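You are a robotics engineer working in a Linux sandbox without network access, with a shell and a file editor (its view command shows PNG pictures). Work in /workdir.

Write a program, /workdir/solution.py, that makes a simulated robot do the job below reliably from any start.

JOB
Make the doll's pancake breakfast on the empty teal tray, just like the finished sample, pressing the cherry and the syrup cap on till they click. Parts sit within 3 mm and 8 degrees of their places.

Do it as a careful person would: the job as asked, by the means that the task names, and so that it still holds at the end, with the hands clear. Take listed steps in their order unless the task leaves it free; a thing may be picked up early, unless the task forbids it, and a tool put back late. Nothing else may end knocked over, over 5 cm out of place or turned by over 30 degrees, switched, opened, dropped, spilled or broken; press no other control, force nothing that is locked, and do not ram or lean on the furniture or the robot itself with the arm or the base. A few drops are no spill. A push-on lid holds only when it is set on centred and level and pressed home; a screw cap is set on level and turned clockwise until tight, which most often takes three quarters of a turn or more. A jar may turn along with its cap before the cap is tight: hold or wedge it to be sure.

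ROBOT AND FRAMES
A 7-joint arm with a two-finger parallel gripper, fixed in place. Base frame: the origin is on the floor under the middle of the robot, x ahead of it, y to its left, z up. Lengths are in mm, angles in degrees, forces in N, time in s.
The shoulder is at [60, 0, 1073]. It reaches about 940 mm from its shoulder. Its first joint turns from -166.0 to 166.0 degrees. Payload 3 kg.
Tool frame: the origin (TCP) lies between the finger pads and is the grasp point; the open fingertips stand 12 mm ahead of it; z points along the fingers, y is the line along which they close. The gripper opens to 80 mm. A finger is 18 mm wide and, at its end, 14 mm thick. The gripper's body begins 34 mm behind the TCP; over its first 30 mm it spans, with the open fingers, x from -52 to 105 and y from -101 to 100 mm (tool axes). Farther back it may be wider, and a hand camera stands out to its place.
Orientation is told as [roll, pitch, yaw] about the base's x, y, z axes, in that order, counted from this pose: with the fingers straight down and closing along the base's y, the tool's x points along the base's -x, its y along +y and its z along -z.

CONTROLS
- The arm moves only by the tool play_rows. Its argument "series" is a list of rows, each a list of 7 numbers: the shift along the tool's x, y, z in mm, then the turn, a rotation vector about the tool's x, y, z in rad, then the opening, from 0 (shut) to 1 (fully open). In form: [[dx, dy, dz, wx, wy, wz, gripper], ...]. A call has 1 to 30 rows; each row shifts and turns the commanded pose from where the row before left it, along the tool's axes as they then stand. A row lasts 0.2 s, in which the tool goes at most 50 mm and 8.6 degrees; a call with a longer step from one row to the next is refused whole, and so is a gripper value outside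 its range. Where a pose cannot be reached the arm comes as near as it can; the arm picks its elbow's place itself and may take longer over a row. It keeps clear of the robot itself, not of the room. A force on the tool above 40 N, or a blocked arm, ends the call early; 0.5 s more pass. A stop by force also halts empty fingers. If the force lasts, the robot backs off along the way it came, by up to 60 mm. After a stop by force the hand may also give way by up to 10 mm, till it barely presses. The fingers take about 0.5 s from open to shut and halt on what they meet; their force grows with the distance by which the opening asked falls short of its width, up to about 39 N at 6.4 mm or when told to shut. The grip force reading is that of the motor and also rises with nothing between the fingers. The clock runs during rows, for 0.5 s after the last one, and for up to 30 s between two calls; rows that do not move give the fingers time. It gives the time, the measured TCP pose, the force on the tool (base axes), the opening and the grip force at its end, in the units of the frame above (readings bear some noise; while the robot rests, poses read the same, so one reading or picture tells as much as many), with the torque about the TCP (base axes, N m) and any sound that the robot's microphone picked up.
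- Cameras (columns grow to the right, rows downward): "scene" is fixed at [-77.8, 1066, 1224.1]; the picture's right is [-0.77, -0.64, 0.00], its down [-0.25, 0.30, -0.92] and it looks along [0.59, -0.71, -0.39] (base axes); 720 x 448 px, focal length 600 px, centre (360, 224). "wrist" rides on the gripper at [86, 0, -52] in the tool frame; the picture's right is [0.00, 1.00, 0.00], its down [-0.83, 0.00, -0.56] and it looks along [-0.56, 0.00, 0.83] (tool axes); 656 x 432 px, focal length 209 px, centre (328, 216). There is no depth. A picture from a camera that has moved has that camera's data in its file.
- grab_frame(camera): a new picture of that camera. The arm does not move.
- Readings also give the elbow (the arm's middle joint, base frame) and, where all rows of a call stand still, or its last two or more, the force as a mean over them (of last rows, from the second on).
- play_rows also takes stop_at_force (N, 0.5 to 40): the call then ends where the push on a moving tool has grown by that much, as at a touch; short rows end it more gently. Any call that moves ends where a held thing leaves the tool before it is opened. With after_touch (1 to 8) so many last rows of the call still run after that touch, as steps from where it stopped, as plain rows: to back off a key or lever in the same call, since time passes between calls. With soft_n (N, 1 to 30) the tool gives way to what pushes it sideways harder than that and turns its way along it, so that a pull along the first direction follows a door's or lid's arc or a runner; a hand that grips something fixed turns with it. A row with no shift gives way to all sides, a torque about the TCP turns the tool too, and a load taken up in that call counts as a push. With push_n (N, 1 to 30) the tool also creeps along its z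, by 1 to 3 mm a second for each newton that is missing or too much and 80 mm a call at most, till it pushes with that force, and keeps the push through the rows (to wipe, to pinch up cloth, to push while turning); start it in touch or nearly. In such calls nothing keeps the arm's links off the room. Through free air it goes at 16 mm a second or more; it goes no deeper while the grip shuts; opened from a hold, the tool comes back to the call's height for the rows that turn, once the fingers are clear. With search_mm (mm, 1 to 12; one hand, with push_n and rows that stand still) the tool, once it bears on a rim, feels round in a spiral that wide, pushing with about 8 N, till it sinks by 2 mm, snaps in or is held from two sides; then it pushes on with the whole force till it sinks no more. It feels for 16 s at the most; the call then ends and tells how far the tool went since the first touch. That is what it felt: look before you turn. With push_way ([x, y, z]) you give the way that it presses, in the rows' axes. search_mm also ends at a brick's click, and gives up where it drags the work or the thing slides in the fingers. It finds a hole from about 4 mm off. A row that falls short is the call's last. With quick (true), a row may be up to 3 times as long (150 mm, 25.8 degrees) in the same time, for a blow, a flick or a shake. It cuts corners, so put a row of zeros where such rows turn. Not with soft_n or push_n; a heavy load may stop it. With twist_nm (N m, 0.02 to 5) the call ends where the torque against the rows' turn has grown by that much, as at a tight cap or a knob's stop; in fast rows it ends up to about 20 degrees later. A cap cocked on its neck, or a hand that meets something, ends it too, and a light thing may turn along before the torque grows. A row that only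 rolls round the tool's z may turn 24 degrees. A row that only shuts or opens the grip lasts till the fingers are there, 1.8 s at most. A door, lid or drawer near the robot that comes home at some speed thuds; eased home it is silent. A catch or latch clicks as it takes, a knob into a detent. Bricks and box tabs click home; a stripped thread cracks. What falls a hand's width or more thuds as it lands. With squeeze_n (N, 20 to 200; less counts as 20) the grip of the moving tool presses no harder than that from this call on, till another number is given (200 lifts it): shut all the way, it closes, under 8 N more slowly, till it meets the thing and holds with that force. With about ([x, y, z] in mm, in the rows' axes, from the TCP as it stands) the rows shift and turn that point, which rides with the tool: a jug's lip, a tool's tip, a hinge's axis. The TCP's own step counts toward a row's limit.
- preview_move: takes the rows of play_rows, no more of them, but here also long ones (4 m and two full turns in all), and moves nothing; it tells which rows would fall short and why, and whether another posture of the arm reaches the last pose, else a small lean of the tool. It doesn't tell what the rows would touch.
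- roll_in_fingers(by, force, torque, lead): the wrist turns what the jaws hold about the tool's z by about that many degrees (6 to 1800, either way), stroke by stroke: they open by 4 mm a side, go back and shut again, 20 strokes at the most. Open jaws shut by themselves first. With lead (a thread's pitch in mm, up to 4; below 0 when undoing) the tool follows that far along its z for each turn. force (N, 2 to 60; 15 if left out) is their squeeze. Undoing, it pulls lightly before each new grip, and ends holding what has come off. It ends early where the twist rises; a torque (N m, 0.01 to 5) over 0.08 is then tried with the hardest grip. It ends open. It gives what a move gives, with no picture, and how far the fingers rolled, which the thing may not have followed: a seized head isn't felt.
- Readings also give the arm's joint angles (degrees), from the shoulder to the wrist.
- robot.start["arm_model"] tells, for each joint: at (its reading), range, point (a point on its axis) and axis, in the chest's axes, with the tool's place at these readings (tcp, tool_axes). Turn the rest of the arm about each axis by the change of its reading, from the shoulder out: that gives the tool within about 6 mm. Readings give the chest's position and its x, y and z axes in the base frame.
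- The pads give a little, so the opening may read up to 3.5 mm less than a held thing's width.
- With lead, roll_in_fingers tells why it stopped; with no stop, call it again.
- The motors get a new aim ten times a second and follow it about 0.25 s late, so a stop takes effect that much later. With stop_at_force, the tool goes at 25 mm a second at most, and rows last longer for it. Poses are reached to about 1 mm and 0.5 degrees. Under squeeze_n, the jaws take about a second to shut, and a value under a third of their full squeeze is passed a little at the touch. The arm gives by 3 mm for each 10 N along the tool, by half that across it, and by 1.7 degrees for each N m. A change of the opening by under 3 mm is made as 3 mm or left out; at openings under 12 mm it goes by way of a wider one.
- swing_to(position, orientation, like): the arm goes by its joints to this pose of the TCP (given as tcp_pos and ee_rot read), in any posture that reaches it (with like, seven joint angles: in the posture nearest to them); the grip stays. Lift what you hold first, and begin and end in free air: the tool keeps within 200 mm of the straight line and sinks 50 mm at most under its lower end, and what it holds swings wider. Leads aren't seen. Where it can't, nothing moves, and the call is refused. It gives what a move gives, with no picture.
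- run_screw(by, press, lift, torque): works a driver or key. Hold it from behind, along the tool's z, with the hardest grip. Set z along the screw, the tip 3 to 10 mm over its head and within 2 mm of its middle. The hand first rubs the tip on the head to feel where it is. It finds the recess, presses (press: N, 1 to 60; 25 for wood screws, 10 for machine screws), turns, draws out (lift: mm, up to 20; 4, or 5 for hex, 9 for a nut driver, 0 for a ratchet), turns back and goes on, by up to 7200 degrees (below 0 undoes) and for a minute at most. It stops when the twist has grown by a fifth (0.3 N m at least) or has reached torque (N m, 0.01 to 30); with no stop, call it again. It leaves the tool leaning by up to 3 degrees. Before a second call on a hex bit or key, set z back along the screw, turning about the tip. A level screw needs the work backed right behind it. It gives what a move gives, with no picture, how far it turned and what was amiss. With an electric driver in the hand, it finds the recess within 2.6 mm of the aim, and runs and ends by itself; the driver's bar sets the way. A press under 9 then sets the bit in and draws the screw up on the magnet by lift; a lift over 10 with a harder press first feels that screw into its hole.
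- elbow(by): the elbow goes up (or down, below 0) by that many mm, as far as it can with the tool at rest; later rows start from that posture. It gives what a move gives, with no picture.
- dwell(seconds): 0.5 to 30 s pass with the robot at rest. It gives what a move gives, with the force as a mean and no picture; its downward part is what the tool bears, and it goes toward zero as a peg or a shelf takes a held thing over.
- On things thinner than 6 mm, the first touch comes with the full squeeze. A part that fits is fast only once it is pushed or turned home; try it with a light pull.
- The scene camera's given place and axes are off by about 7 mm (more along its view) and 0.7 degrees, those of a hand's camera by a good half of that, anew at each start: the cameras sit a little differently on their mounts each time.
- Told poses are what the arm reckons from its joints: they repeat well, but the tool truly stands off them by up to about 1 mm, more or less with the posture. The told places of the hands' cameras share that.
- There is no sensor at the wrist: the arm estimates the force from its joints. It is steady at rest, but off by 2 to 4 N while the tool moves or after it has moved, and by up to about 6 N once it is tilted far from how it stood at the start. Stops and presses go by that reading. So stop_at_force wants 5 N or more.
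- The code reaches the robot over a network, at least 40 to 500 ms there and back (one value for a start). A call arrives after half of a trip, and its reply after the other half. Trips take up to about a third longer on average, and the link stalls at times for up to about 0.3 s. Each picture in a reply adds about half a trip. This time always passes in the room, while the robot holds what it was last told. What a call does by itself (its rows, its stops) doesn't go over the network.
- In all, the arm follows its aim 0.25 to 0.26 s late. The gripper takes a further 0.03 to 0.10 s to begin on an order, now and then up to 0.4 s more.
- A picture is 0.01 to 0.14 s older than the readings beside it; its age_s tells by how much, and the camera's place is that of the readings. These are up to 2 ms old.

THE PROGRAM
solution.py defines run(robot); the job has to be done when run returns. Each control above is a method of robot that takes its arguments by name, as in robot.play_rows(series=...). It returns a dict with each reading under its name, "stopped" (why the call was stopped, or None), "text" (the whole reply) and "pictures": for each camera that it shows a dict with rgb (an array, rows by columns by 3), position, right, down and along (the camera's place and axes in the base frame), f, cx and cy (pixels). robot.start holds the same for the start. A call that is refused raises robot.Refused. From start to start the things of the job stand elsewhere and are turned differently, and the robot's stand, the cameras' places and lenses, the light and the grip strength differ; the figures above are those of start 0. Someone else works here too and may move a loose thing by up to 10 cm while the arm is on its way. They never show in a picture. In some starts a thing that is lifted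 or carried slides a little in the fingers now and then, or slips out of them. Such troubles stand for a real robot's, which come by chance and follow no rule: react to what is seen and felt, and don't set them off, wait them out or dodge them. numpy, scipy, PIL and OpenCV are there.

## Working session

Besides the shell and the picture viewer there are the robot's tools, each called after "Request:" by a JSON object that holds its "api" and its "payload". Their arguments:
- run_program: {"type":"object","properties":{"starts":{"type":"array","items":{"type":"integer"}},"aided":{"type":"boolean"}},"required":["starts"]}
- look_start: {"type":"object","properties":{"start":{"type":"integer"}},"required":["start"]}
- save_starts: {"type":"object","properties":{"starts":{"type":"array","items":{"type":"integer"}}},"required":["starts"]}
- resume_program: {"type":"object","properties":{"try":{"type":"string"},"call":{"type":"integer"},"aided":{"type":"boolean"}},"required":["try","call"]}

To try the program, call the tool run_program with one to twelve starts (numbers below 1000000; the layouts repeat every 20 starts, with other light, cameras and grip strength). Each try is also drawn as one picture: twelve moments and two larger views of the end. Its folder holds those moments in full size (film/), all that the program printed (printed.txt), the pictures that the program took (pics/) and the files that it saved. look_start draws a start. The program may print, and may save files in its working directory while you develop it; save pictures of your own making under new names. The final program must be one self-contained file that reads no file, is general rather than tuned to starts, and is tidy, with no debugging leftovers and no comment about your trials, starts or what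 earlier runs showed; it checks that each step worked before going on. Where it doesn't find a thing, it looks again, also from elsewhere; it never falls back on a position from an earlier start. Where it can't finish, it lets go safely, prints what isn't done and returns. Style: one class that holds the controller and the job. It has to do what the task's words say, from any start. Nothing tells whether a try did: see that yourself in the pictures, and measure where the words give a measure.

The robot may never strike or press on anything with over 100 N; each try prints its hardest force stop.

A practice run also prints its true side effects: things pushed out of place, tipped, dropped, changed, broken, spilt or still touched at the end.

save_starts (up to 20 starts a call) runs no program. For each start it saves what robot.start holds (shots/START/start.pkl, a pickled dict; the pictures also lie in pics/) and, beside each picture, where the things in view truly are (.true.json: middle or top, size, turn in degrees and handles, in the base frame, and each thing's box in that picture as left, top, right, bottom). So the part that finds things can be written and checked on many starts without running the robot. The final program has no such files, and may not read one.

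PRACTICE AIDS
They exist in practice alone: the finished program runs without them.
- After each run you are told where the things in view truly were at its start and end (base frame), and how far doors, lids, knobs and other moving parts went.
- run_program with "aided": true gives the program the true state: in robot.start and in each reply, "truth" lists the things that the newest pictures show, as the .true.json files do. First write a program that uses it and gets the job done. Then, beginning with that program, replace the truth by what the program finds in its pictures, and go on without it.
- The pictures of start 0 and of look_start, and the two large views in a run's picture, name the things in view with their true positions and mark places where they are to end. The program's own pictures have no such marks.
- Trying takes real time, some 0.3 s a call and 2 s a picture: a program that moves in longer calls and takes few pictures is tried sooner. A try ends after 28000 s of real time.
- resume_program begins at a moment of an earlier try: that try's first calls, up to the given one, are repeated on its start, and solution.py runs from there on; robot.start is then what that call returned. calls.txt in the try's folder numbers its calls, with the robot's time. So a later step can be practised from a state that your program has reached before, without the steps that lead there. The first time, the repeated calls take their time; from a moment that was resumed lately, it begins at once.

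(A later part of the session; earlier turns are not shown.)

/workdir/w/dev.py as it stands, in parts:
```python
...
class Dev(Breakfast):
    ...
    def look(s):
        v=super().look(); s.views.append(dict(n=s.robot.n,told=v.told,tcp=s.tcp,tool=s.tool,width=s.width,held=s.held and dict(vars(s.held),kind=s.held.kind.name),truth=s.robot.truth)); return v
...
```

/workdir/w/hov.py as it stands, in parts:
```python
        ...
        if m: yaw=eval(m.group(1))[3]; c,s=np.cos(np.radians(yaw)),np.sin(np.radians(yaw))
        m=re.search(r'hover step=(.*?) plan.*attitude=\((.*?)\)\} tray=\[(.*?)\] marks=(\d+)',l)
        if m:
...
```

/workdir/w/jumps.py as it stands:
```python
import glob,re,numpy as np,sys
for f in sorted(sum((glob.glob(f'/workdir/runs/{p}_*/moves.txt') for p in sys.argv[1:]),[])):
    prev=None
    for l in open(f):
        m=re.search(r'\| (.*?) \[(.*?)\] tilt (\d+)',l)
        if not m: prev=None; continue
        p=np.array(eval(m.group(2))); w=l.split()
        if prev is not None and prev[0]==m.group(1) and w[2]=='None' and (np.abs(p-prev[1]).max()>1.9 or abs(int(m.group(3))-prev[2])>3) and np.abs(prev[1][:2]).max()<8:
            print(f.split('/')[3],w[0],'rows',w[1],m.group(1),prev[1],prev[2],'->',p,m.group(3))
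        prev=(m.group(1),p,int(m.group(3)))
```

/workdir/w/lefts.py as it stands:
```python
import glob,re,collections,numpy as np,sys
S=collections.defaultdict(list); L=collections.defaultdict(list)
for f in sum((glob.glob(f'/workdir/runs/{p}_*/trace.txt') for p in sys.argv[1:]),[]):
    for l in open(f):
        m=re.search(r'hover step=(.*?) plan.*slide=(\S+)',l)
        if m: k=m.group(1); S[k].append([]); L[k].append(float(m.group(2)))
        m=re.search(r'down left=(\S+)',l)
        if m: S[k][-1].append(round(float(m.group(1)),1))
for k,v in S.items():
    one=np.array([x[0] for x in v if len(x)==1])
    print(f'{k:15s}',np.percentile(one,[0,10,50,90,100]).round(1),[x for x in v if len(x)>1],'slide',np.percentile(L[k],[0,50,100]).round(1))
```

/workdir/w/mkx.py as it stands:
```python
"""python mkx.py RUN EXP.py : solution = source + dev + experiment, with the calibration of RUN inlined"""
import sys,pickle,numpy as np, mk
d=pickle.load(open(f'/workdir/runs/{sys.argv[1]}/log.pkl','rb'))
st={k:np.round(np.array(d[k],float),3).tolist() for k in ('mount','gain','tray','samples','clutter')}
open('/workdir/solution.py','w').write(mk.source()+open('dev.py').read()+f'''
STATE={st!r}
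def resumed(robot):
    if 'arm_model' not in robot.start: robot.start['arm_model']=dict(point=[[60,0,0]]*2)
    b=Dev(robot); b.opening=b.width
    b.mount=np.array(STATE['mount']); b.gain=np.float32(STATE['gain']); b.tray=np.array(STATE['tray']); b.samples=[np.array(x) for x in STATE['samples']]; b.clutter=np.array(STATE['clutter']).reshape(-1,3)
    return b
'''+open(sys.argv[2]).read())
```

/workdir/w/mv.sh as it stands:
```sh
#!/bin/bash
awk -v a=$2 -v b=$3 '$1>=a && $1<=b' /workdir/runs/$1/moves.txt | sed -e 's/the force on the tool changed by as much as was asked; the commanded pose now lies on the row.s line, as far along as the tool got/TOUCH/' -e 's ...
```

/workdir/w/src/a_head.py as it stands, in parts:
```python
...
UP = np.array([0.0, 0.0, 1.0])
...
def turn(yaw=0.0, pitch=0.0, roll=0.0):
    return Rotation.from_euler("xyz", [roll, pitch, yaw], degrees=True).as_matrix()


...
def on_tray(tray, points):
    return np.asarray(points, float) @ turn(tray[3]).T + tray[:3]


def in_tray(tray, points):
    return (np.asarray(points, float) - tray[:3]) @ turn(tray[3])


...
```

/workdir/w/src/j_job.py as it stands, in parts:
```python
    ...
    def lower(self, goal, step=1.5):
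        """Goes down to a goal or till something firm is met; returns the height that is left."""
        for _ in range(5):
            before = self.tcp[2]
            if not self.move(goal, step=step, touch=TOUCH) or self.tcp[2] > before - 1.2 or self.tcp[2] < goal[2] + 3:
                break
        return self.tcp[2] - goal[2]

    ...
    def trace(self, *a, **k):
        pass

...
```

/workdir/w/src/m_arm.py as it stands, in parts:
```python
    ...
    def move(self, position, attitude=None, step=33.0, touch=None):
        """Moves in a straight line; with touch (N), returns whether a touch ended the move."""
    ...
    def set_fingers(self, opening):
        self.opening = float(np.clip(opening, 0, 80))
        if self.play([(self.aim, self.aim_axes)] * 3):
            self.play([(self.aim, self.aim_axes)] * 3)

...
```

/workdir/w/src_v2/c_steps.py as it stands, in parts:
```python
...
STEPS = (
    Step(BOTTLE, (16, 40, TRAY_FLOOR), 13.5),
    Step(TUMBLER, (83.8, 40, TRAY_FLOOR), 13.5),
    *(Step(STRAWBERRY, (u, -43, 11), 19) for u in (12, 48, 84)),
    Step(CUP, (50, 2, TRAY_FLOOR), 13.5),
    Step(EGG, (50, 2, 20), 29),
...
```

Request:
{"api": "run_program", "payload": {"starts": [311,3012,3033,3054,3075,3096,3117,3138,3159,3180,3201,3222], "aided": true}}

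```text
start 311: the program ran to its end; ended at 912 s after 482 calls; force stops 0; side effects: none; picture: runs/026_start311/film.png
truly, at the start (base frame, mm): doll breakfast tray middle [348.0, 463.0, 799.0], turned -44.0 degrees; large foam pancake middle [288.0, 623.0, 764.0], turned 139.0 degrees; large foam pancake middle [481.0, 208.0, 764.0], turned 123.0 degrees; medium foam pancake middle [565.0, 114.0, 764.0], turned 150.0 degrees; medium foam pancake middle [129.0, 473.0, 764.0], turned 131.0 degrees; small foam pancake middle [495.0, 366.0, 764.0], turned -34.0 degrees; small foam pancake middle [439.0, 330.0, 764.0], turned 47.0 degrees; foam cream swirl middle [310.0, 265.0, 765.0], turned 119.0 degrees; toy strawberry middle [240.0, 383.0, 770.0], turned 165.0 degrees; toy strawberry middle [388.0, 285.0, 770.0], turned -93.0 degrees; toy strawberry middle [306.0, 373.0, 770.0], turned 36.0 degrees; doll egg cup middle [546.0, 187.0, 770.0], turned -125.0 degrees; toy egg middle [498.0, 276.0, 771.0], turned 168.0 degrees; toy juice tumbler middle [567.0, 321.0, 776.0], turned 103.0 degrees; toy syrup bottle middle [468.0, 134.0, 781.0], turned 126.0 degrees; toy cherry middle [196.0, 437.0, 768.0], turned 6.0 degrees
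truly, at the end (base frame, mm): doll breakfast tray middle [347.0, 463.0, 799.0], turned -44.0 degrees; large foam pancake middle [307.0, 501.0, 785.0], turned 163.0 degrees; large foam pancake middle [308.0, 501.0, 777.0], turned -180.0 degrees; medium foam pancake middle [307.0, 501.0, 793.0], turned -137.0 degrees; medium foam pancake middle [308.0, 502.0, 801.0], turned 128.0 degrees; small foam pancake middle [307.0, 502.0, 809.0], turned 8.0 degrees; small foam pancake middle [308.0, 502.0, 817.0], turned 78.0 degrees; foam cream swirl middle [308.0, 501.0, 826.0], turned 162.0 degrees; toy strawberry middle [325.0, 424.0, 781.0], turned -76.0 degrees; toy strawberry middle [352.0, 399.0, 781.0], turned 140.0 degrees; toy strawberry middle [377.0, 373.0, 781.0], turned -69.0 degrees; doll egg cup middle [384.0, 430.0, 779.0], turned -164.0 degrees; toy egg middle [384.0, 430.0, 791.0], turned 59.0 degrees; toy juice tumbler middle [435.0, 433.0, 785.0], turned 9.0 degrees; toy syrup bottle middle [386.0, 481.0, 790.0], turned -41.0 degrees; toy cherry middle [308.0, 501.0, 840.0], turned 42.0 degrees
the syrup bottle does not show clearly
the bottle's label faces the wrong way
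the syrup bottle does not go onto its seat
the syrup bottle does not go onto its seat
The breakfast is made.
JUDGE [] 1.2 t=912 pics=112

start 3012: the program ran to its end; ended at 692 s after 397 calls; force stops 0; side effects: none; picture: runs/026_start3012/film.png
truly, at the start (base frame, mm): doll breakfast tray middle [588.0, 439.0, 799.0], turned -46.0 degrees; large foam pancake middle [452.0, 523.0, 764.0], turned -45.0 degrees; large foam pancake middle [630.0, 221.0, 764.0], turned -4.0 degrees; medium foam pancake middle [762.0, 63.0, 764.0], turned 142.0 degrees; medium foam pancake middle [420.0, 385.0, 764.0], turned 145.0 degrees; small foam pancake middle [897.0, 231.0, 764.0], turned -65.0 degrees; small foam pancake middle [796.0, 143.0, 764.0], turned -24.0 degrees; foam cream swirl middle [511.0, 312.0, 765.0], turned 61.0 degrees; toy strawberry middle [437.0, 448.0, 770.0], turned -6.0 degrees; toy strawberry middle [749.0, 340.0, 770.0], turned -151.0 degrees; toy strawberry middle [708.0, 163.0, 770.0], turned 99.0 degrees; doll egg cup middle [719.0, 279.0, 770.0], turned -125.0 degrees; toy egg middle [730.0, 214.0, 771.0], turned -70.0 degrees; toy juice tumbler middle [667.0, 312.0, 776.0], turned 37.0 degrees; toy syrup bottle middle [795.0, 244.0, 781.0], turned -90.0 degrees; toy cherry middle [334.0, 493.0, 768.0], turned -134.0 degrees
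truly, at the end (base frame, mm): doll breakfast tray middle [588.0, 439.0, 799.0], turned -46.0 degrees; large foam pancake middle [550.0, 479.0, 785.0], turned -29.0 degrees; large foam pancake middle [550.0, 478.0, 777.0], turned 52.0 degrees; medium foam pancake middle [550.0, 479.0, 793.0], turned -144.0 degrees; medium foam pancake middle [550.0, 479.0, 801.0], turned -174.0 degrees; small foam pancake middle [550.0, 478.0, 817.0], turned -109.0 degrees; small foam pancake middle [550.0, 478.0, 809.0], turned 45.0 degrees; foam cream swirl middle [550.0, 479.0, 826.0], turned 101.0 degrees; toy strawberry middle [591.0, 374.0, 781.0], turned -135.0 degrees; toy strawberry middle [615.0, 349.0, 781.0], turned 26.0 degrees; toy strawberry middle [565.0, 400.0, 781.0], turned -98.0 degrees; doll egg cup middle [624.0, 404.0, 779.0], turned -168.0 degrees; toy egg middle [624.0, 404.0, 791.0], turned -167.0 degrees; toy juice tumbler middle [674.0, 406.0, 785.0], turned -77.0 degrees; toy syrup bottle middle [628.0, 455.0, 790.0], turned -45.0 degrees; toy cherry middle [550.0, 478.0, 840.0], turned -118.0 degrees
the strawberry is not where it was seen
The breakfast is made.
JUDGE [] 1.2 t=692 pics=97

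start 3033: the program ran to its end; ended at 658 s after 377 calls; force stops 0; side effects: none; picture: runs/026_start3033/film.png
truly, at the start (base frame, mm): doll breakfast tray middle [454.0, 442.0, 799.0], turned -45.0 degrees; large foam pancake middle [275.0, 441.0, 764.0], turned -27.0 degrees; large foam pancake middle [504.0, 197.0, 764.0], turned -37.0 degrees; medium foam pancake middle [576.0, 245.0, 764.0], turned -148.0 degrees; medium foam pancake middle [326.0, 537.0, 764.0], turned 149.0 degrees; small foam pancake middle [561.0, 157.0, 764.0], turned 140.0 degrees; small foam pancake middle [694.0, 102.0, 764.0], turned -95.0 degrees; foam cream swirl middle [335.0, 339.0, 765.0], turned -138.0 degrees; toy strawberry middle [306.0, 376.0, 770.0], turned 19.0 degrees; toy strawberry middle [375.0, 593.0, 770.0], turned -6.0 degrees; toy strawberry middle [649.0, 39.0, 770.0], turned 161.0 degrees; doll egg cup middle [701.0, 220.0, 770.0], turned 92.0 degrees; toy egg middle [592.0, 78.0, 771.0], turned -159.0 degrees; toy juice tumbler middle [753.0, 133.0, 776.0], turned -42.0 degrees; toy syrup bottle middle [635.0, 301.0, 781.0], turned -93.0 degrees; toy cherry middle [170.0, 526.0, 768.0], turned -103.0 degrees
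truly, at the end (base frame, mm): doll breakfast tray middle [454.0, 442.0, 799.0], turned -45.0 degrees; large foam pancake middle [414.0, 480.0, 785.0], turned -7.0 degrees; large foam pancake middle [414.0, 481.0, 777.0], turned 7.0 degrees; medium foam pancake middle [414.0, 481.0, 793.0], turned -93.0 degrees; medium foam pancake middle [415.0, 481.0, 801.0], turned 166.0 degrees; small foam pancake middle [415.0, 481.0, 817.0], turned -149.0 degrees; small foam pancake middle [415.0, 481.0, 809.0], turned -14.0 degrees; foam cream swirl middle [414.0, 481.0, 826.0], turned -103.0 degrees; toy strawberry middle [458.0, 377.0, 781.0], turned -134.0 degrees; toy strawberry middle [483.0, 352.0, 781.0], turned 116.0 degrees; toy strawberry middle [432.0, 403.0, 781.0], turned -20.0 degrees; doll egg cup middle [491.0, 408.0, 779.0], turned 56.0 degrees; toy egg middle [490.0, 408.0, 791.0], turned 115.0 degrees; toy juice tumbler middle [541.0, 411.0, 785.0], turned -114.0 degrees; toy syrup bottle middle [492.0, 459.0, 790.0], turned -47.0 degrees; toy cherry middle [415.0, 481.0, 840.0], turned -97.0 degrees
The breakfast is made.
JUDGE [] 1.7 t=658 pics=85

start 3054: the program ran to its end; ended at 745 s after 417 calls; force stops 1, the hardest at 40 N; side effects: none; picture: runs/026_start3054/film.png
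truly, at the start (base frame, mm): doll breakfast tray middle [537.0, 70.0, 799.0], turned -92.0 degrees; large foam pancake middle [497.0, 258.0, 764.0], turned -91.0 degrees; large foam pancake middle [388.0, -209.0, 764.0], turned -151.0 degrees; medium foam pancake middle [534.0, -132.0, 764.0], turned -53.0 degrees; medium foam pancake middle [343.0, 208.0, 764.0], turned 109.0 degrees; small foam pancake middle [553.0, -237.0, 764.0], turned -129.0 degrees; small foam pancake middle [428.0, -20.0, 764.0], turned -91.0 degrees; foam cream swirl middle [426.0, 186.0, 765.0], turned 20.0 degrees; toy strawberry middle [412.0, 246.0, 770.0], turned -39.0 degrees; toy strawberry middle [375.0, 124.0, 770.0], turned 147.0 degrees; toy strawberry middle [462.0, -196.0, 770.0], turned -103.0 degrees; doll egg cup middle [468.0, -308.0, 770.0], turned 52.0 degrees; toy egg middle [430.0, 93.0, 771.0], turned -144.0 degrees; toy juice tumbler middle [369.0, -61.0, 776.0], turned -105.0 degrees; toy syrup bottle middle [447.0, -117.0, 781.0], turned 82.0 degrees; toy cherry middle [367.0, 425.0, 768.0], turned 52.0 degrees
truly, at the end (base frame, mm): doll breakfast tray middle [537.0, 70.0, 799.0], turned -92.0 degrees; large foam pancake middle [539.0, 125.0, 777.0], turned -85.0 degrees; large foam pancake middle [539.0, 125.0, 785.0], turned -94.0 degrees; medium foam pancake middle [539.0, 125.0, 801.0], turned -15.0 degrees; medium foam pancake middle [539.0, 125.0, 793.0], turned 107.0 degrees; small foam pancake middle [538.0, 125.0, 817.0], turned -71.0 degrees; small foam pancake middle [538.0, 125.0, 809.0], turned -131.0 degrees; foam cream swirl middle [538.0, 125.0, 826.0], turned 10.0 degrees; toy strawberry middle [490.0, -12.0, 781.0], turned 167.0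 degrees; toy strawberry middle [493.0, 23.0, 781.0], turned -24.0 degrees; toy strawberry middle [494.0, 59.0, 781.0], turned 61.0 degrees; doll egg cup middle [538.0, 20.0, 779.0], turned -23.0 degrees; toy egg middle [537.0, 19.0, 791.0], turned 81.0 degrees; toy juice tumbler middle [575.0, -15.0, 785.0], turned 161.0 degrees; toy syrup bottle middle [577.0, 53.0, 790.0], turned -89.0 degrees; toy cherry middle [539.0, 125.0, 840.0], turned 33.0 degrees
the egg cup does not go onto its seat
The breakfast is made.
JUDGE [] 1.2 t=745 pics=88

start 3075: the program ran to its end; ended at 620 s after 366 calls; force stops 0; side effects: none; picture: runs/026_start3075/film.png
truly, at the start (base frame, mm): doll breakfast tray middle [541.0, 488.0, 799.0], turned -43.0 degrees; large foam pancake middle [402.0, 585.0, 764.0], turned 177.0 degrees; large foam pancake middle [702.0, 234.0, 764.0], turned -5.0 degrees; medium foam pancake middle [743.0, 362.0, 764.0], turned 161.0 degrees; medium foam pancake middle [338.0, 506.0, 764.0], turned 22.0 degrees; small foam pancake middle [739.0, 143.0, 764.0], turned -132.0 degrees; small foam pancake middle [680.0, 406.0, 764.0], turned 71.0 degrees; foam cream swirl middle [375.0, 435.0, 765.0], turned -92.0 degrees; toy strawberry middle [520.0, 356.0, 770.0], turned -61.0 degrees; toy strawberry middle [646.0, 163.0, 770.0], turned 94.0 degrees; toy strawberry middle [417.0, 390.0, 770.0], turned -118.0 degrees; doll egg cup middle [545.0, 306.0, 770.0], turned 91.0 degrees; toy egg middle [794.0, 287.0, 771.0], turned 50.0 degrees; toy juice tumbler middle [590.0, 260.0, 776.0], turned -135.0 degrees; toy syrup bottle middle [782.0, 179.0, 781.0], turned 82.0 degrees; toy cherry middle [444.0, 430.0, 768.0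], turned -153.0 degrees
truly, at the end (base frame, mm): doll breakfast tray middle [541.0, 488.0, 799.0], turned -43.0 degrees; large foam pancake middle [501.0, 526.0, 777.0], turned -161.0 degrees; large foam pancake middle [501.0, 526.0, 785.0], turned 58.0 degrees; medium foam pancake middle [501.0, 526.0, 801.0], turned -147.0 degrees; medium foam pancake middle [501.0, 526.0, 793.0], turned 47.0 degrees; small foam pancake middle [501.0, 526.0, 809.0], turned -61.0 degrees; small foam pancake middle [501.0, 526.0, 817.0], turned 102.0 degrees; foam cream swirl middle [501.0, 526.0, 826.0], turned -68.0 degrees; toy strawberry middle [572.0, 399.0, 781.0], turned 159.0 degrees; toy strawberry middle [547.0, 424.0, 781.0], turned -17.0 degrees; toy strawberry middle [520.0, 448.0, 781.0], turned 26.0 degrees; doll egg cup middle [579.0, 455.0, 779.0], turned 147.0 degrees; toy egg middle [578.0, 455.0, 791.0], turned -135.0 degrees; toy juice tumbler middle [630.0, 460.0, 785.0], turned 143.0 degrees; toy syrup bottle middle [581.0, 507.0, 790.0], turned -42.0 degrees; toy cherry middle [501.0, 526.0, 840.0], turned -112.0 degrees
The breakfast is made.
JUDGE [] 1.3 t=620 pics=85

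start 3096: the program ran to its end; ended at 695 s after 375 calls; force stops 0; side effects: none; picture: runs/026_start3096/film.png
truly, at the start (base frame, mm): doll breakfast tray middle [417.0, 544.0, 799.0], turned -45.0 degrees; large foam pancake middle [342.0, 695.0, 764.0], turned -122.0 degrees; large foam pancake middle [477.0, 277.0, 764.0], turned 46.0 degrees; medium foam pancake middle [639.0, 374.0, 764.0], turned 74.0 degrees; medium foam pancake middle [244.0, 595.0, 764.0], turned 60.0 degrees; small foam pancake middle [395.0, 413.0, 764.0], turned 177.0 degrees; small foam pancake middle [655.0, 293.0, 764.0], turned 118.0 degrees; foam cream swirl middle [354.0, 352.0, 765.0], turned 59.0 degrees; toy strawberry middle [473.0, 371.0, 770.0], turned 22.0 degrees; toy strawberry middle [487.0, 409.0, 770.0], turned 139.0 degrees; toy strawberry middle [289.0, 457.0, 770.0], turned -130.0 degrees; doll egg cup middle [725.0, 284.0, 770.0], turned 154.0 degrees; toy egg middle [608.0, 429.0, 771.0], turned 174.0 degrees; toy juice tumbler middle [556.0, 304.0, 776.0], turned 16.0 degrees; toy syrup bottle middle [548.0, 451.0, 781.0], turned 162.0 degrees; toy cherry middle [188.0, 562.0, 768.0], turned -126.0 degrees
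truly, at the end (base frame, mm): doll breakfast tray middle [417.0, 545.0, 799.0], turned -45.0 degrees; large foam pancake middle [378.0, 584.0, 777.0], turned -95.0 degrees; large foam pancake middle [378.0, 584.0, 785.0], turned 94.0 degrees; medium foam pancake middle [378.0, 585.0, 801.0], turned 100.0 degrees; medium foam pancake middle [378.0, 585.0, 793.0], turned 68.0 degrees; small foam pancake middle [378.0, 584.0, 817.0], turned -152.0 degrees; small foam pancake middle [378.0, 584.0, 809.0], turned 172.0 degrees; foam cream swirl middle [378.0, 584.0, 826.0], turned 90.0 degrees; toy strawberry middle [446.0, 455.0, 781.0], turned -112.0 degrees; toy strawberry middle [421.0, 480.0, 781.0], turned -3.0 degrees; toy strawberry middle [394.0, 506.0, 781.0], turned -34.0 degrees; doll egg cup middle [454.0, 511.0, 779.0], turned 113.0 degrees; toy egg middle [454.0, 511.0, 791.0], turned 58.0 degrees; toy juice tumbler middle [505.0, 514.0, 785.0], turned -76.0 degrees; toy syrup bottle middle [457.0, 563.0, 790.0], turned -41.0 degrees; toy cherry middle [378.0, 584.0, 840.0], turned -123.0 degrees
the small pancake is not where it was seen
The breakfast is made.
JUDGE [] 1.2 t=695 pics=87

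start 3117: the program ran to its end; ended at 902 s after 420 calls; force stops 0; side effects: none; picture: runs/026_start3117/film.png
truly, at the start (base frame, mm): doll breakfast tray middle [488.0, 474.0, 799.0], turned -45.0 degrees; large foam pancake middle [336.0, 434.0, 764.0], turned -132.0 degrees; large foam pancake middle [742.0, 276.0, 764.0], turned -144.0 degrees; medium foam pancake middle [830.0, 201.0, 764.0], turned 55.0 degrees; medium foam pancake middle [285.0, 484.0, 764.0], turned -47.0 degrees; small foam pancake middle [752.0, 125.0, 764.0], turned 18.0 degrees; small foam pancake middle [566.0, 190.0, 764.0], turned -76.0 degrees; foam cream swirl middle [355.0, 361.0, 765.0], turned 40.0 degrees; toy strawberry middle [457.0, 355.0, 770.0], turned 163.0 degrees; toy strawberry middle [522.0, 270.0, 770.0], turned -177.0 degrees; toy strawberry middle [496.0, 332.0, 770.0], turned 168.0 degrees; doll egg cup middle [642.0, 185.0, 770.0], turned -23.0 degrees; toy egg middle [704.0, 189.0, 771.0], turned 44.0 degrees; toy juice tumbler middle [667.0, 320.0, 776.0], turned 104.0 degrees; toy syrup bottle middle [638.0, 247.0, 781.0], turned 37.0 degrees; toy cherry middle [332.0, 525.0, 768.0], turned 101.0 degrees
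truly, at the end (base frame, mm): doll breakfast tray middle [488.0, 474.0, 799.0], turned -45.0 degrees; large foam pancake middle [449.0, 513.0, 785.0], turned -105.0 degrees; large foam pancake middle [449.0, 513.0, 777.0], turned -84.0 degrees; medium foam pancake middle [449.0, 513.0, 801.0], turned 49.0 degrees; medium foam pancake middle [449.0, 513.0, 793.0], turned -29.0 degrees; small foam pancake middle [449.0, 513.0, 809.0], turned 90.0 degrees; small foam pancake middle [449.0, 513.0, 817.0], turned -16.0 degrees; foam cream swirl middle [449.0, 513.0, 826.0], turned 74.0 degrees; toy strawberry middle [492.0, 410.0, 781.0], turned 85.0 degrees; toy strawberry middle [465.0, 435.0, 781.0], turned -10.0 degrees; toy strawberry middle [516.0, 384.0, 781.0], turned 2.0 degrees; doll egg cup middle [524.0, 440.0, 779.0], turned -37.0 degrees; toy egg middle [525.0, 440.0, 791.0], turned -48.0 degrees; toy juice tumbler middle [575.0, 443.0, 785.0], turned 18.0 degrees; toy syrup bottle middle [527.0, 491.0, 790.0], turned -46.0 degrees; toy cherry middle [449.0, 513.0, 840.0], turned 110.0 degrees
the syrup bottle does not show clearly
the egg cup does not go onto its seat
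The breakfast is made.
JUDGE [] 1.1 t=902 pics=100

start 3138: the program ran to its end; ended at 768 s after 391 calls; force stops 0; side effects: none; picture: runs/026_start3138/film.png
truly, at the start (base frame, mm): doll breakfast tray middle [346.0, 474.0, 799.0], turned -45.0 degrees; large foam pancake middle [206.0, 568.0, 764.0], turned -39.0 degrees; large foam pancake middle [382.0, 245.0, 764.0], turned -72.0 degrees; medium foam pancake middle [507.0, 239.0, 764.0], turned -174.0 degrees; medium foam pancake middle [138.0, 499.0, 764.0], turned -45.0 degrees; small foam pancake middle [652.0, 173.0, 764.0], turned 46.0 degrees; small foam pancake middle [574.0, 302.0, 764.0], turned 63.0 degrees; foam cream swirl middle [233.0, 415.0, 765.0], turned 81.0 degrees; toy strawberry middle [188.0, 485.0, 770.0], turned 37.0 degrees; toy strawberry middle [272.0, 383.0, 770.0], turned 130.0 degrees; toy strawberry middle [187.0, 376.0, 770.0], turned -150.0 degrees; doll egg cup middle [452.0, 301.0, 770.0], turned 55.0 degrees; toy egg middle [513.0, 64.0, 771.0], turned 109.0 degrees; toy juice tumbler middle [338.0, 340.0, 776.0], turned 169.0 degrees; toy syrup bottle middle [478.0, 397.0, 781.0], turned -39.0 degrees; toy cherry middle [40.0, 606.0, 768.0], turned 75.0 degrees
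truly, at the end (base frame, mm): doll breakfast tray middle [346.0, 474.0, 799.0], turned -45.0 degrees; large foam pancake middle [307.0, 513.0, 777.0], turned -41.0 degrees; large foam pancake middle [307.0, 513.0, 785.0], turned -45.0 degrees; medium foam pancake middle [307.0, 513.0, 793.0], turned -127.0 degrees; medium foam pancake middle [307.0, 513.0, 801.0], turned -33.0 degrees; small foam pancake middle [307.0, 512.0, 809.0], turned 102.0 degrees; small foam pancake middle [307.0, 513.0, 817.0], turned 120.0 degrees; foam cream swirl middle [307.0, 513.0, 826.0], turned 90.0 degrees; toy strawberry middle [349.0, 409.0, 781.0], turned -153.0 degrees; toy strawberry middle [375.0, 383.0, 781.0], turned -21.0 degrees; toy strawberry middle [324.0, 435.0, 781.0], turned -37.0 degrees; doll egg cup middle [383.0, 440.0, 779.0], turned 1.0 degrees; toy egg middle [384.0, 440.0, 791.0], turned 28.0 degrees; toy juice tumbler middle [434.0, 442.0, 785.0], turned 73.0 degrees; toy syrup bottle middle [386.0, 492.0, 790.0], turned -45.0 degrees; toy cherry middle [307.0, 513.0, 840.0], turned 60.0 degrees
The breakfast is made.
JUDGE [] 1.2 t=767 pics=85

start 3159: the program ran to its end; ended at 625 s after 380 calls; force stops 0; side effects: none; picture: runs/026_start3159/film.png
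truly, at the start (base frame, mm): doll breakfast tray middle [453.0, 297.0, 799.0], turned -45.0 degrees; large foam pancake middle [328.0, 412.0, 764.0], turned -28.0 degrees; large foam pancake middle [674.0, 102.0, 764.0], turned -179.0 degrees; medium foam pancake middle [426.0, 142.0, 764.0], turned 157.0 degrees; medium foam pancake middle [276.0, 341.0, 764.0], turned -47.0 degrees; small foam pancake middle [598.0, 76.0, 764.0], turned 133.0 degrees; small foam pancake middle [566.0, -31.0, 764.0], turned 60.0 degrees; foam cream swirl middle [344.0, 194.0, 765.0], turned 62.0 degrees; toy strawberry middle [648.0, 183.0, 770.0], turned 116.0 degrees; toy strawberry middle [556.0, 126.0, 770.0], turned 178.0 degrees; toy strawberry middle [366.0, 238.0, 770.0], turned 168.0 degrees; doll egg cup middle [486.0, 22.0, 770.0], turned -89.0 degrees; toy egg middle [523.0, 60.0, 771.0], turned -142.0 degrees; toy juice tumbler middle [589.0, 235.0, 776.0], turned 143.0 degrees; toy syrup bottle middle [655.0, -44.0, 781.0], turned 32.0 degrees; toy cherry middle [391.0, 442.0, 768.0], turned 169.0 degrees
truly, at the end (base frame, mm): doll breakfast tray middle [453.0, 297.0, 799.0], turned -45.0 degrees; large foam pancake middle [414.0, 336.0, 785.0], turned -13.0 degrees; large foam pancake middle [414.0, 337.0, 777.0], turned -104.0 degrees; medium foam pancake middle [413.0, 337.0, 793.0], turned -140.0 degrees; medium foam pancake middle [414.0, 336.0, 801.0], turned -25.0 degrees; small foam pancake middle [414.0, 336.0, 817.0], turned -145.0 degrees; small foam pancake middle [414.0, 336.0, 809.0], turned 132.0 degrees; foam cream swirl middle [414.0, 337.0, 826.0], turned 108.0 degrees; toy strawberry middle [456.0, 233.0, 781.0], turned 1.0 degrees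; toy strawberry middle [481.0, 208.0, 781.0], turned 45.0 degrees; toy strawberry middle [430.0, 258.0, 781.0], turned -50.0 degrees; doll egg cup middle [489.0, 264.0, 779.0], turned -109.0 degrees; toy egg middle [490.0, 263.0, 791.0], turned 131.0 degrees; toy juice tumbler middle [540.0, 266.0, 785.0], turned 13.0 degrees; toy syrup bottle middle [492.0, 315.0, 790.0], turned -45.0 degrees; toy cherry middle [414.0, 336.0, 840.0], turned -135.0 degrees
The breakfast is made.
JUDGE [] 1.6 t=625 pics=85

start 3180: the program ran to its end; ended at 736 s after 378 calls; force stops 0; side effects: none; picture: runs/026_start3180/film.png
truly, at the start (base frame, mm): doll breakfast tray middle [558.0, 474.0, 799.0], turned -45.0 degrees; large foam pancake middle [490.0, 646.0, 764.0], turned -106.0 degrees; large foam pancake middle [628.0, 289.0, 764.0], turned -2.0 degrees; medium foam pancake middle [815.0, 321.0, 764.0], turned -119.0 degrees; medium foam pancake middle [374.0, 487.0, 764.0], turned -23.0 degrees; small foam pancake middle [683.0, 366.0, 764.0], turned -90.0 degrees; small foam pancake middle [488.0, 303.0, 764.0], turned -147.0 degrees; foam cream swirl middle [431.0, 390.0, 765.0], turned 100.0 degrees; toy strawberry middle [404.0, 432.0, 770.0], turned 134.0 degrees; toy strawberry middle [450.0, 563.0, 770.0], turned -163.0 degrees; toy strawberry middle [762.0, 129.0, 770.0], turned 131.0 degrees; doll egg cup middle [678.0, 230.0, 770.0], turned 130.0 degrees; toy egg middle [591.0, 235.0, 771.0], turned -69.0 degrees; toy juice tumbler middle [862.0, 215.0, 776.0], turned 95.0 degrees; toy syrup bottle middle [535.0, 343.0, 781.0], turned 75.0 degrees; toy cherry middle [309.0, 511.0, 768.0], turned 112.0 degrees
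truly, at the end (base frame, mm): doll breakfast tray middle [558.0, 474.0, 799.0], turned -45.0 degrees; large foam pancake middle [520.0, 513.0, 785.0], turned -135.0 degrees; large foam pancake middle [520.0, 513.0, 777.0], turned 50.0 degrees; medium foam pancake middle [519.0, 513.0, 801.0], turned -131.0 degrees; medium foam pancake middle [520.0, 513.0, 793.0], turned 4.0 degrees; small foam pancake middle [519.0, 513.0, 817.0], turned -51.0 degrees; small foam pancake middle [519.0, 513.0, 809.0], turned -106.0 degrees; foam cream swirl middle [520.0, 513.0, 826.0], turned 137.0 degrees; toy strawberry middle [588.0, 384.0, 781.0], turned -22.0 degrees; toy strawberry middle [563.0, 409.0, 781.0], turned 1.0 degrees; toy strawberry middle [536.0, 435.0, 781.0], turned -63.0 degrees; doll egg cup middle [596.0, 440.0, 779.0], turned -166.0 degrees; toy egg middle [596.0, 439.0, 791.0], turned -167.0 degrees; toy juice tumbler middle [647.0, 443.0, 785.0], turned -107.0 degrees; toy syrup bottle middle [599.0, 491.0, 790.0], turned -41.0 degrees; toy cherry middle [520.0, 513.0, 840.0], turned 131.0 degrees
The breakfast is made.
JUDGE [] 1.6 t=736 pics=88

start 3201: the program ran to its end; ended at 596 s after 362 calls; force stops 0; side effects: none; picture: runs/026_start3201/film.png
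truly, at the start (base frame, mm): doll breakfast tray middle [417.0, 544.0, 799.0], turned -45.0 degrees; large foam pancake middle [295.0, 659.0, 764.0], turned -52.0 degrees; large foam pancake middle [641.0, 364.0, 764.0], turned 105.0 degrees; medium foam pancake middle [673.0, 239.0, 764.0], turned -117.0 degrees; medium foam pancake middle [197.0, 562.0, 764.0], turned -46.0 degrees; small foam pancake middle [572.0, 410.0, 764.0], turned -38.0 degrees; small foam pancake middle [395.0, 398.0, 764.0], turned -35.0 degrees; foam cream swirl middle [271.0, 523.0, 765.0], turned 102.0 degrees; toy strawberry middle [522.0, 424.0, 770.0], turned 130.0 degrees; toy strawberry middle [415.0, 345.0, 770.0], turned 28.0 degrees; toy strawberry middle [471.0, 396.0, 770.0], turned -63.0 degrees; doll egg cup middle [592.0, 218.0, 770.0], turned 21.0 degrees; toy egg middle [379.0, 448.0, 771.0], turned 67.0 degrees; toy juice tumbler middle [316.0, 456.0, 776.0], turned 128.0 degrees; toy syrup bottle middle [717.0, 296.0, 781.0], turned -10.0 degrees; toy cherry middle [115.0, 632.0, 768.0], turned -72.0 degrees
truly, at the end (base frame, mm): doll breakfast tray middle [417.0, 545.0, 799.0], turned -45.0 degrees; large foam pancake middle [379.0, 584.0, 777.0], turned -42.0 degrees; large foam pancake middle [378.0, 584.0, 785.0], turned 154.0 degrees; medium foam pancake middle [379.0, 584.0, 793.0], turned -56.0 degrees; medium foam pancake middle [378.0, 584.0, 801.0], turned -43.0 degrees; small foam pancake middle [378.0, 584.0, 809.0], turned 4.0 degrees; small foam pancake middle [378.0, 584.0, 817.0], turned -10.0 degrees; foam cream swirl middle [378.0, 584.0, 826.0], turned 133.0 degrees; toy strawberry middle [395.0, 505.0, 781.0], turned -125.0 degrees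; toy strawberry middle [421.0, 480.0, 781.0], turned -107.0 degrees; toy strawberry middle [446.0, 455.0, 781.0], turned 156.0 degrees; doll egg cup middle [454.0, 511.0, 779.0], turned -18.0 degrees; toy egg middle [454.0, 511.0, 791.0], turned -35.0 degrees; toy juice tumbler middle [505.0, 514.0, 785.0], turned 5.0 degrees; toy syrup bottle middle [457.0, 562.0, 790.0], turned -46.0 degrees; toy cherry middle [378.0, 584.0, 840.0], turned -77.0 degrees
The breakfast is made.
JUDGE [] 1.1 t=596 pics=85

start 3222: the program ran to its end; ended at 1045 s after 540 calls; force stops 0; side effects: none; picture: runs/026_start3222/film.png
truly, at the start (base frame, mm): doll breakfast tray middle [488.0, 332.0, 799.0], turned -45.0 degrees; large foam pancake middle [361.0, 435.0, 764.0], turned -46.0 degrees; large foam pancake middle [701.0, 56.0, 764.0], turned -134.0 degrees; medium foam pancake middle [767.0, 104.0, 764.0], turned -141.0 degrees; medium foam pancake middle [305.0, 315.0, 764.0], turned -75.0 degrees; small foam pancake middle [548.0, 163.0, 764.0], turned 120.0 degrees; small foam pancake middle [433.0, 185.0, 764.0], turned -110.0 degrees; foam cream swirl middle [377.0, 297.0, 765.0], turned 64.0 degrees; toy strawberry middle [378.0, 222.0, 770.0], turned 109.0 degrees; toy strawberry middle [597.0, 139.0, 770.0], turned -43.0 degrees; toy strawberry middle [426.0, 256.0, 770.0], turned -138.0 degrees; doll egg cup middle [636.0, 70.0, 770.0], turned 134.0 degrees; toy egg middle [557.0, 43.0, 771.0], turned -128.0 degrees; toy juice tumbler middle [713.0, 181.0, 776.0], turned -150.0 degrees; toy syrup bottle middle [798.0, 13.0, 781.0], turned -165.0 degrees; toy cherry middle [186.0, 378.0, 768.0], turned -124.0 degrees
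truly, at the end (base frame, mm): doll breakfast tray middle [487.0, 332.0, 799.0], turned -45.0 degrees; large foam pancake middle [449.0, 371.0, 785.0], turned -17.0 degrees; large foam pancake middle [448.0, 371.0, 777.0], turned -62.0 degrees; medium foam pancake middle [448.0, 371.0, 801.0], turned -61.0 degrees; medium foam pancake middle [449.0, 371.0, 793.0], turned -46.0 degrees; small foam pancake middle [449.0, 371.0, 809.0], turned 179.0 degrees; small foam pancake middle [449.0, 371.0, 817.0], turned -76.0 degrees; foam cream swirl middle [449.0, 371.0, 826.0], turned 106.0 degrees; toy strawberry middle [466.0, 294.0, 781.0], turned -115.0 degrees; toy strawberry middle [516.0, 242.0, 781.0], turned 166.0 degrees; toy strawberry middle [491.0, 268.0, 781.0], turned 105.0 degrees; doll egg cup middle [524.0, 299.0, 779.0], turned 107.0 degrees; toy egg middle [524.0, 300.0, 791.0], turned 151.0 degrees; toy juice tumbler middle [574.0, 302.0, 785.0], turned 135.0 degrees; toy syrup bottle middle [526.0, 350.0, 790.0], turned -41.0 degrees; toy cherry middle [448.0, 371.0, 840.0], turned -120.0 degrees
the bottle's label faces the wrong way
the syrup bottle does not go onto its seat
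the syrup bottle does not go onto its seat
the syrup bottle does not go onto its seat
The breakfast is made.
JUDGE [] 2.0 t=1044 pics=135
```

```bash
cd /workdir/runs; python ../w/jumps.py 026 | cut -c1-130; python ../w/lefts.py 026 | cut -c1-110; for r in 026_start3222 026_start311; do echo == $r; awk '/kind=tumbler/{exit} NR>3' $r/trace.txt | grep -v -E "labelfit|survey" | cut -c1-165; done; grep -n "force on the tool" 026_start3054/moves.txt | grep -v "as much as" | cut -c1-250
```

```text
026_start3033 75 rows 23 tumbler [ 1.2 -1.2  7.8] 1 -> [-1.7 -1.1  8.1] 1
026_start3033 96 rows 30 strawberry [ 0.7 -1.3  5. ] 0 -> [0.8 1.  4.7] 0
026_start3033 138 rows 30 strawberry [0.3 0.6 3.9] 0 -> [-1.7 -0.3  4.2] 0
026_start3159 200 rows 14 large pancake [ 2.1 -1.   8.9] 1 -> [ 2.3  0.1 10.4] 5
026_start3180 97 rows 29 strawberry [-0.5  1.2  6.3] 0 -> [-0.9 -0.8  6.6] 0
026_start3180 162 rows 18 egg cup [-1.4  0.2 10.6] 0 -> [ 0.2  0.8 10.6] 20
026_start3180 165 rows 18 egg cup [ 0.2  0.6 10.8] 20 -> [-1.4 -0.1 10.6] 0
syrup bottle    [-0.3 -0.2  0.1  3.2  4.3] [] slide [0. 0. 0.]
tumbler         [-0.1 -0.1  0.1  0.5  0.6] [] slide [0. 0. 0.]
strawberry      [-0.7 -0.4  0.7  1.4  1.8] [[7.4, 1.0], [6.0, 0.1], [6.3, 6.9, 0.9]] slide [0. 0. 0.]
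egg cup         [-0.3 -0.3  0.   2.   3.2] [] slide [0. 0. 0.]
egg             [0.2 0.3 0.7 1.1 1.8] [] slide [0. 0. 0.]
large pancake   [11.2 13.1 52.4 60.9 63. ] [[55.7, 57.2, 53.0], [57.4, 57.5, 56.5, 57.4, 57.5, 57.3, 29.7]] sl
medium pancake  [-0.2 -0.2 26.6 44.3 45.7] [[47.8, 45.0]] slide [0. 0. 0.]
small pancake   [-0.9  0.1 19.8 28.5 29. ] [] slide [0. 0. 0.]
cream           [ 0.8  1.3  9.5 12.  12.3] [] slide [0. 0. 0.]
cherry          [-0.8 -0.4  0.8  1.1  1.3] [] slide [0. 0. 0.]
syrup cap       [0.9 1.7 2.1 2.4 2.4] [] slide [0. 0. 0.]
== 026_start3222
[40 p18 t76] grasp kind=syrup bottle at=[797.6,12.4,760.5] score=0.51 room=42.69 att=(95.96,0)
[45 p20 t116] near foot=[797.8,12.1,760.5] kind=syrup bottle scores=(0.83,0.85)
[50 p21 t126] picked yaw=210.22 foot=[0.2,0.0,20.4] w=21.20
[54 p22 t134] hover step=syrup bottle plan={cost=-10.88 room=5.97 lift=0.00 attitude=(210.22,0)} tray=[-0.5,1.0,-0.0,1.0] marks=92 slide=0
[56 p22 t138] down left=0.14 clicked=False
[60 p23 t142] check off=[1.0,-0.3,-0.0] score=0.62 marks=135 clicked=False
[62 p24 t148] label error=5.26 shown=0.87
[62 p24 t148] trouble text=the bottle's label faces the wrong way
[63 p24 t150] grasp kind=syrup bottle at=[528.0,348.9,769.8] score=1.00 room=12.05 att=(41.70,0)
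[68 p26 t155] near foot=[528.4,349.0,769.8] kind=syrup bottle scores=(0.56,0.79)
[73 p27 t164] picked yaw=46.97 foot=[-0.1,-0.0,21.0] w=21.20
[77 p28 t168] hover step=syrup bottle plan={cost=-12.77 room=8.98 lift=0.00 attitude=(46.97,0)} tray=[0.1,0.0,-0.1,-0.2] marks=152 slide=0
[80 p28 t173] down left=4.32 clicked=False
[81 p28 t175] trouble text=the syrup bottle does not go onto its seat
[88 p28 t190] grasp kind=syrup bottle at=[797.8,12.1,760.5] score=0.50 room=36.16 att=(0.94,0)
[94 p30 t197] near foot=[799.8,13.7,760.5] kind=syrup bottle scores=(0.81,0.85)
[99 p31 t207] picked yaw=92.20 foot=[-0.2,0.0,20.5] w=21.00
[103 p32 t214] hover step=syrup bottle plan={cost=-6.85 room=8.63 lift=0.00 attitude=(47.20,0)} tray=[-0.2,0.4,0.3,-0.2] marks=148 slide=0
[106 p32 t219] down left=3.01 clicked=False
[107 p32 t221] trouble text=the syrup bottle does not go onto its seat
[114 p32 t236] grasp kind=syrup bottle at=[797.8,12.1,760.5] score=0.50 room=39.87 att=(165.94,0)
[120 p34 t247] near foot=[798.7,14.5,760.5] kind=syrup bottle scores=(0.79,0.85)
[125 p35 t257] picked yaw=304.20 foot=[0.5,0.0,21.0] w=21.00
[130 p36 t270] hover step=syrup bottle plan={cost=-8.38 room=2.98 lift=0.00 attitude=(-55.80,0)} tray=[0.2,-0.7,-0.3,0.2] marks=92 slide=0
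[133 p36 t276] down left=2.57 clicked=False
[134 p36 t277] trouble text=the syrup bottle does not go onto its seat
[141 p36 t292] grasp kind=syrup bottle at=[797.8,12.1,760.5] score=0.50 room=48.29 att=(-29.06,10)
[146 p38 t298] near foot=[798.1,13.2,760.5] kind=syrup bottle scores=(0.85,0.88)
[151 p39 t307] picked yaw=-36.80 foot=[-3.7,-0.0,21.7] w=21.00
[155 p40 t314] hover step=syrup bottle plan={cost=-9.00 room=2.73 lift=0.00 attitude=(-36.80,10)} tray=[-0.1,-0.5,-0.5,-0.1] marks=115 slide=0
[159 p40 t322] down left=0.03 clicked=False
[163 p41 t326] check off=[-1.0,0.6,-0.0] score=0.75 marks=156 clicked=False
[165 p42 t330] label error=-1.74 shown=0.88
== 026_start311
[40 p18 t73] grasp kind=syrup bottle at=[467.8,134.7,760.0] score=0.78 room=24.65 att=(38.29,0)
[47 p20 t118] near foot=[468.1,134.6,760.0] kind=syrup bottle scores=(0.81,-0.60)
[47 p20 t118] trouble text=the syrup bottle does not show clearly
[68 p30 t153] grasp kind=syrup bottle at=[494.9,81.1,760.0] score=0.80 room=41.64 att=(45.57,0)
[75 p32 t198] near foot=[494.9,80.5,760.0] kind=syrup bottle scores=(0.85,0.90)
[80 p33 t207] picked yaw=-44.73 foot=[0.1,-0.0,20.7] w=21.10
[84 p34 t215] hover step=syrup bottle plan={cost=-6.08 room=7.29 lift=0.00 attitude=(35.27,0)} tray=[0.1,0.3,0.1,-0.1] marks=147 slide=0
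[87 p34 t221] down left=0.12 clicked=False
[91 p35 t225] check off=[-0.7,0.1,0.0] score=0.79 marks=218 clicked=False
[93 p36 t227] label error=108.70 shown=0.00
[95 p37 t233] label error=-162.30 shown=0.79
[95 p37 t233] trouble text=the bottle's label faces the wrong way
[96 p37 t235] grasp kind=syrup bottle at=[386.6,481.4,768.9] score=1.00 room=7.61 att=(215.85,10)
[101 p39 t240] near foot=[386.7,481.5,768.9] kind=syrup bottle scores=(0.58,0.75)
[106 p40 t249] picked yaw=54.54 foot=[-4.1,-0.0,21.5] w=21.10
[110 p41 t258] hover step=syrup bottle plan={cost=-12.21 room=7.11 lift=0.00 attitude=(54.54,10)} tray=[0.0,0.5,-0.1,-0.0] marks=191 slide=0
[113 p41 t264] down left=3.14 clicked=False
[114 p41 t265] trouble text=the syrup bottle does not go onto its seat
[121 p41 t281] grasp kind=syrup bottle at=[494.9,80.5,760.0] score=0.50 room=43.88 att=(10.51,0)
[127 p43 t290] near foot=[495.4,81.0,760.0] kind=syrup bottle scores=(0.81,0.81)
[132 p44 t300] picked yaw=133.20 foot=[0.2,0.0,20.9] w=21.50
[136 p45 t308] hover step=syrup bottle plan={cost=-8.42 room=2.94 lift=0.00 attitude=(133.20,0)} tray=[-0.6,0.2,0.2,-0.0] marks=117 slide=0
[139 p45 t314] down left=3.51 clicked=False
[140 p45 t315] trouble text=the syrup bottle does not go onto its seat
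[148 p45 t335] grasp kind=syrup bottle at=[494.9,80.5,760.0] score=0.50 room=32.08 att=(165.51,0)
[157 p47 t353] near foot=[494.0,80.3,760.0] kind=syrup bottle scores=(0.71,0.85)
[162 p48 t363] picked yaw=17.20 foot=[0.3,-0.0,21.0] w=21.50
[167 p49 t375] hover step=syrup bottle plan={cost=-9.31 room=3.03 lift=0.00 attitude=(17.20,0)} tray=[0.4,0.3,-0.0,-0.1] marks=145 slide=0
[169 p49 t380] down left=0.12 clicked=False
[173 p50 t384] check off=[-0.8,-1.2,-0.0] score=0.88 marks=197 clicked=False
[175 p51 t386] label error=-2.30 shown=0.89
81:115 3 None 232.3 [375.1, 123.3, 775.4] [-0.2, 0.2, 66.4] [1.2, -1.2, 1.1] 16.0 24.0 q 2.9  stopped in row 1: the force on the tool passed its limit at 40 N (the readings are from after the stop); the commanded pose is now the measured one  [] 
```

```bash
cd /workdir/runs; ../w/mv.sh 026_start3054 112 120 170; grep -h -B1 -A1 "hover step=egg cup" 026_start3054/trace.txt 026_start3117/trace.txt | cut -c1-150;  grep -h -A1 "hover step=egg cup" 026*/trace.txt | grep -v "^--" | paste - - | sed -e 's/.*attitude=//' -e 's/slide.*left/left/' -e 's/clicked.*//'
```

```text
112 2 227.0 [375.8,123.6,797.5] [0.2,-0.1,66.3] [0.6,-1.5,0.5] 26.5 0.1 q 12.3 
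113 8 6.0 229.3 [375.3,123.0,780.2] [0.2,-0.1,66.4] [1.1,-1.3,1.3] 26.5 0.1 q 6.2 
114 7 6.0 231.4 [375.3,123.1,774.8] [0.2,-0.1,66.3] [1.3,-1.2,1.7] 26.5 0.1 q 4.6 
115 3 232.3 [375.1,123.3,775.4] [-0.2,0.2,66.4] [1.2,-1.2,1.1] 16.0 24.0 q 2.9 stopped in row 1: the force on the tool passed its limit at 40 N 
116 3 233.7 [375.0,123.5,775.0] [-0.1,0.2,66.4] [1.7,-1.1,1.2] 16.4 24.1 q 3.0 
117 4 235.3 [374.6,123.1,815.9] [-0.1,0.0,66.4] [1.7,-0.7,-1.7] 16.4 23.3 q 15.8 | strawberry [-2.3,-0.5,3.9] tilt 0 yaw 134.0
118 26 241.3 [492.9,23.0,815.7] [-0.1,0.2,-91.9] [0.0,-0.3,0.7] 16.4 24.2 q -11.3 | strawberry [-2.0,0.2,3.7] tilt 0 yaw -24.0
119 2 242.4 [492.4,22.7,808.0] [-0.1,0.2,-92.0] [0.8,-1.3,1.3] 16.4 23.7 q -10.7 | strawberry [-1.7,0.7,4.0] tilt 0 yaw -24.0
[166 p42 t325] picked yaw=None foot=[0.7,-0.0,20.9] w=22.20
[170 p43 t332] hover step=egg cup plan={cost=-10.40 room=5.50 lift=0.00 attitude=(82.33,0)} tray=[0.2,-1.6,-0.3,-0.2] marks=62 slide=0
[173 p43 t337] down left=2.59 clicked=False
--
[193 p45 t380] picked yaw=None foot=[0.1,-0.0,19.8] w=22.20
[197 p46 t385] hover step=egg cup plan={cost=-9.42 room=4.49 lift=0.00 attitude=(82.33,0)} tray=[0.4,-1.8,-0.4,-0.2] marks=64 slide=0
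[199 p46 t390] down left=-0.27 clicked=False
--
[182 p54 t426] picked yaw=None foot=[-0.5,0.0,20.4] w=22.70
[186 p55 t435] hover step=egg cup plan={cost=-10.14 room=4.82 lift=0.00 attitude=(208.47,0)} tray=[-0.1,0.7,-0.2,0.8] marks=105 slide=0
[189 p55 t441] down left=3.25 clicked=False
--
[208 p57 t487] picked yaw=None foot=[-0.5,0.0,19.9] w=23.00
[212 p58 t495] hover step=egg cup plan={cost=-10.12 room=4.75 lift=0.00 attitude=(208.47,0)} tray=[-0.1,0.5,0.1,0.8] marks=115 slide=0
[214 p58 t501] down left=-0.29 clicked=False
(25.58,0)} tray=[0.5,0.4,0.1,-0.4] marks=102 left=0.45 
(28.54,0)} tray=[0.2,0.5,-0.1,-0.0] marks=111 left=0.20 
(82.33,0)} tray=[0.2,-1.6,-0.3,-0.2] marks=62 left=2.59 
(82.33,0)} tray=[0.4,-1.8,-0.4,-0.2] marks=64 left=-0.27 
(131.25,0)} tray=[1.6,-1.1,-0.2,-0.4] marks=66 left=0.14 
(27.34,0)} tray=[0.5,0.5,-0.0,0.3] marks=115 left=-0.24 
(27.95,0)} tray=[-0.0,0.2,-0.1,-0.1] marks=106 left=-0.13 
(208.47,0)} tray=[-0.1,0.7,-0.2,0.8] marks=105 left=3.25 
(208.47,0)} tray=[-0.1,0.5,0.1,0.8] marks=115 left=-0.29 
(28.66,0)} tray=[0.4,0.5,-0.2,-0.1] marks=117 left=0.13 
(26.52,0)} tray=[0.3,0.5,0.2,-0.4] marks=112 left=0.23 
(129.30,0)} tray=[1.6,-0.8,-0.2,-0.2] marks=64 slide=0
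(27.35,0)} tray=[0.2,0.2,0.0,-0.4] marks=111 slide=0
(27.68,0)} tray=[0.6,0.2,0.2,-0.2] marks=98 slide=0
[290 p71 t574] down left=-0.10 
```

```bash
cd /workdir/runs; python - <<'EOF'
import glob,re,collections,numpy as np
S=collections.defaultdict(list)
for f in glob.glob('02[136]_*/trace.txt'):
    for l in open(f):
        m=re.search(r'judge kind=(.*?) off=\[(.*?)\] tilt=(\d+) yaw=(\S+)',l)
        if m: S[m.group(1)].append((int(m.group(3)),float(m.group(4))))
for k,v in S.items(): print(k,sorted(collections.Counter(t for t,_ in v).items()))
print(sorted(y for _,y in S['syrup bottle']))
EOF
cd ../w; cat > x4.py <<'EOF'
def run(robot):
    b=resumed(robot); b.placed=list(STEPS[:7]); step=STEPS[6]; seat=on_tray(b.tray,step.seat); yaw=b.tray[3]
    rng=np.random.default_rng(1)
    def tell(tag):
        b.opening=60
        for y in (0,90,180,270):
            b.move(seat+75*UP,(yaw+y+45,0)); b.look()
        t=[t for t in b.robot.truth if t['name']=='toy egg'][0]
        print(tag,in_tray(b.tray,t['centre']).round(1)-[50,2,0],t['tilt'],end=' | ')
    def grip(y,tip=9.5):
        b.opening=26; p=seat+(tip+12)*UP
        b.move(np.r_[p[:2],b.aim[2]],(y,0)); b.move(p+20*UP); b.lower(p); b.set_fingers(0); return p
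    tell('start')
    for drop in (3,3,6,6,6,6):
        p=grip(yaw)
        b.move(p+drop*UP+np.r_[rng.normal(0,.5,2),0],step=2)
        b.set_fingers(24); b.move(b.aim+25*UP,step=8); tell(f'drop{drop}')
    for lean in (8,8,8):
        p=grip(yaw,10.5); c=seat+9*UP
        b.move(p+3*UP,step=2)
        b.move(c+3*UP+turn(yaw,lean)@(13.5*UP),(yaw,lean),step=3)
        b.move(b.aim-4*UP,step=1,touch=5)
        b.set_fingers(24); b.move(b.aim+25*UP,step=8); tell(f'lean{lean}')
    pickle.dump(dict(views=b.views,mount=b.mount,gain=b.gain,tray=b.tray,samples=b.samples,clutter=b.clutter),open('log.pkl','wb'))
EOF
python mkx.py 023_start2084 x4.py
```

```text
syrup bottle [(0, 32)]
tumbler [(0, 32)]
strawberry [(0, 96)]
egg cup [(0, 31), (15, 1)]
egg [(0, 30), (15, 1), (95, 1)]
large pancake [(0, 64)]
medium pancake [(0, 64)]
small pancake [(0, 64)]
cream [(0, 32)]
cherry [(0, 32)]
[-5.0, -3.0, -2.0, -2.0, -1.0, -1.0, -1.0, -1.0, -1.0, 0.0, 0.0, 0.0, 0.0, 0.0, 0.0, 0.0, 1.0, 1.0, 1.0, 1.0, 1.0, 1.0, 1.0, 1.0, 2.0, 3.0, 3.0, 3.0, 4.0, 4.0, 4.0, 4.0]
```

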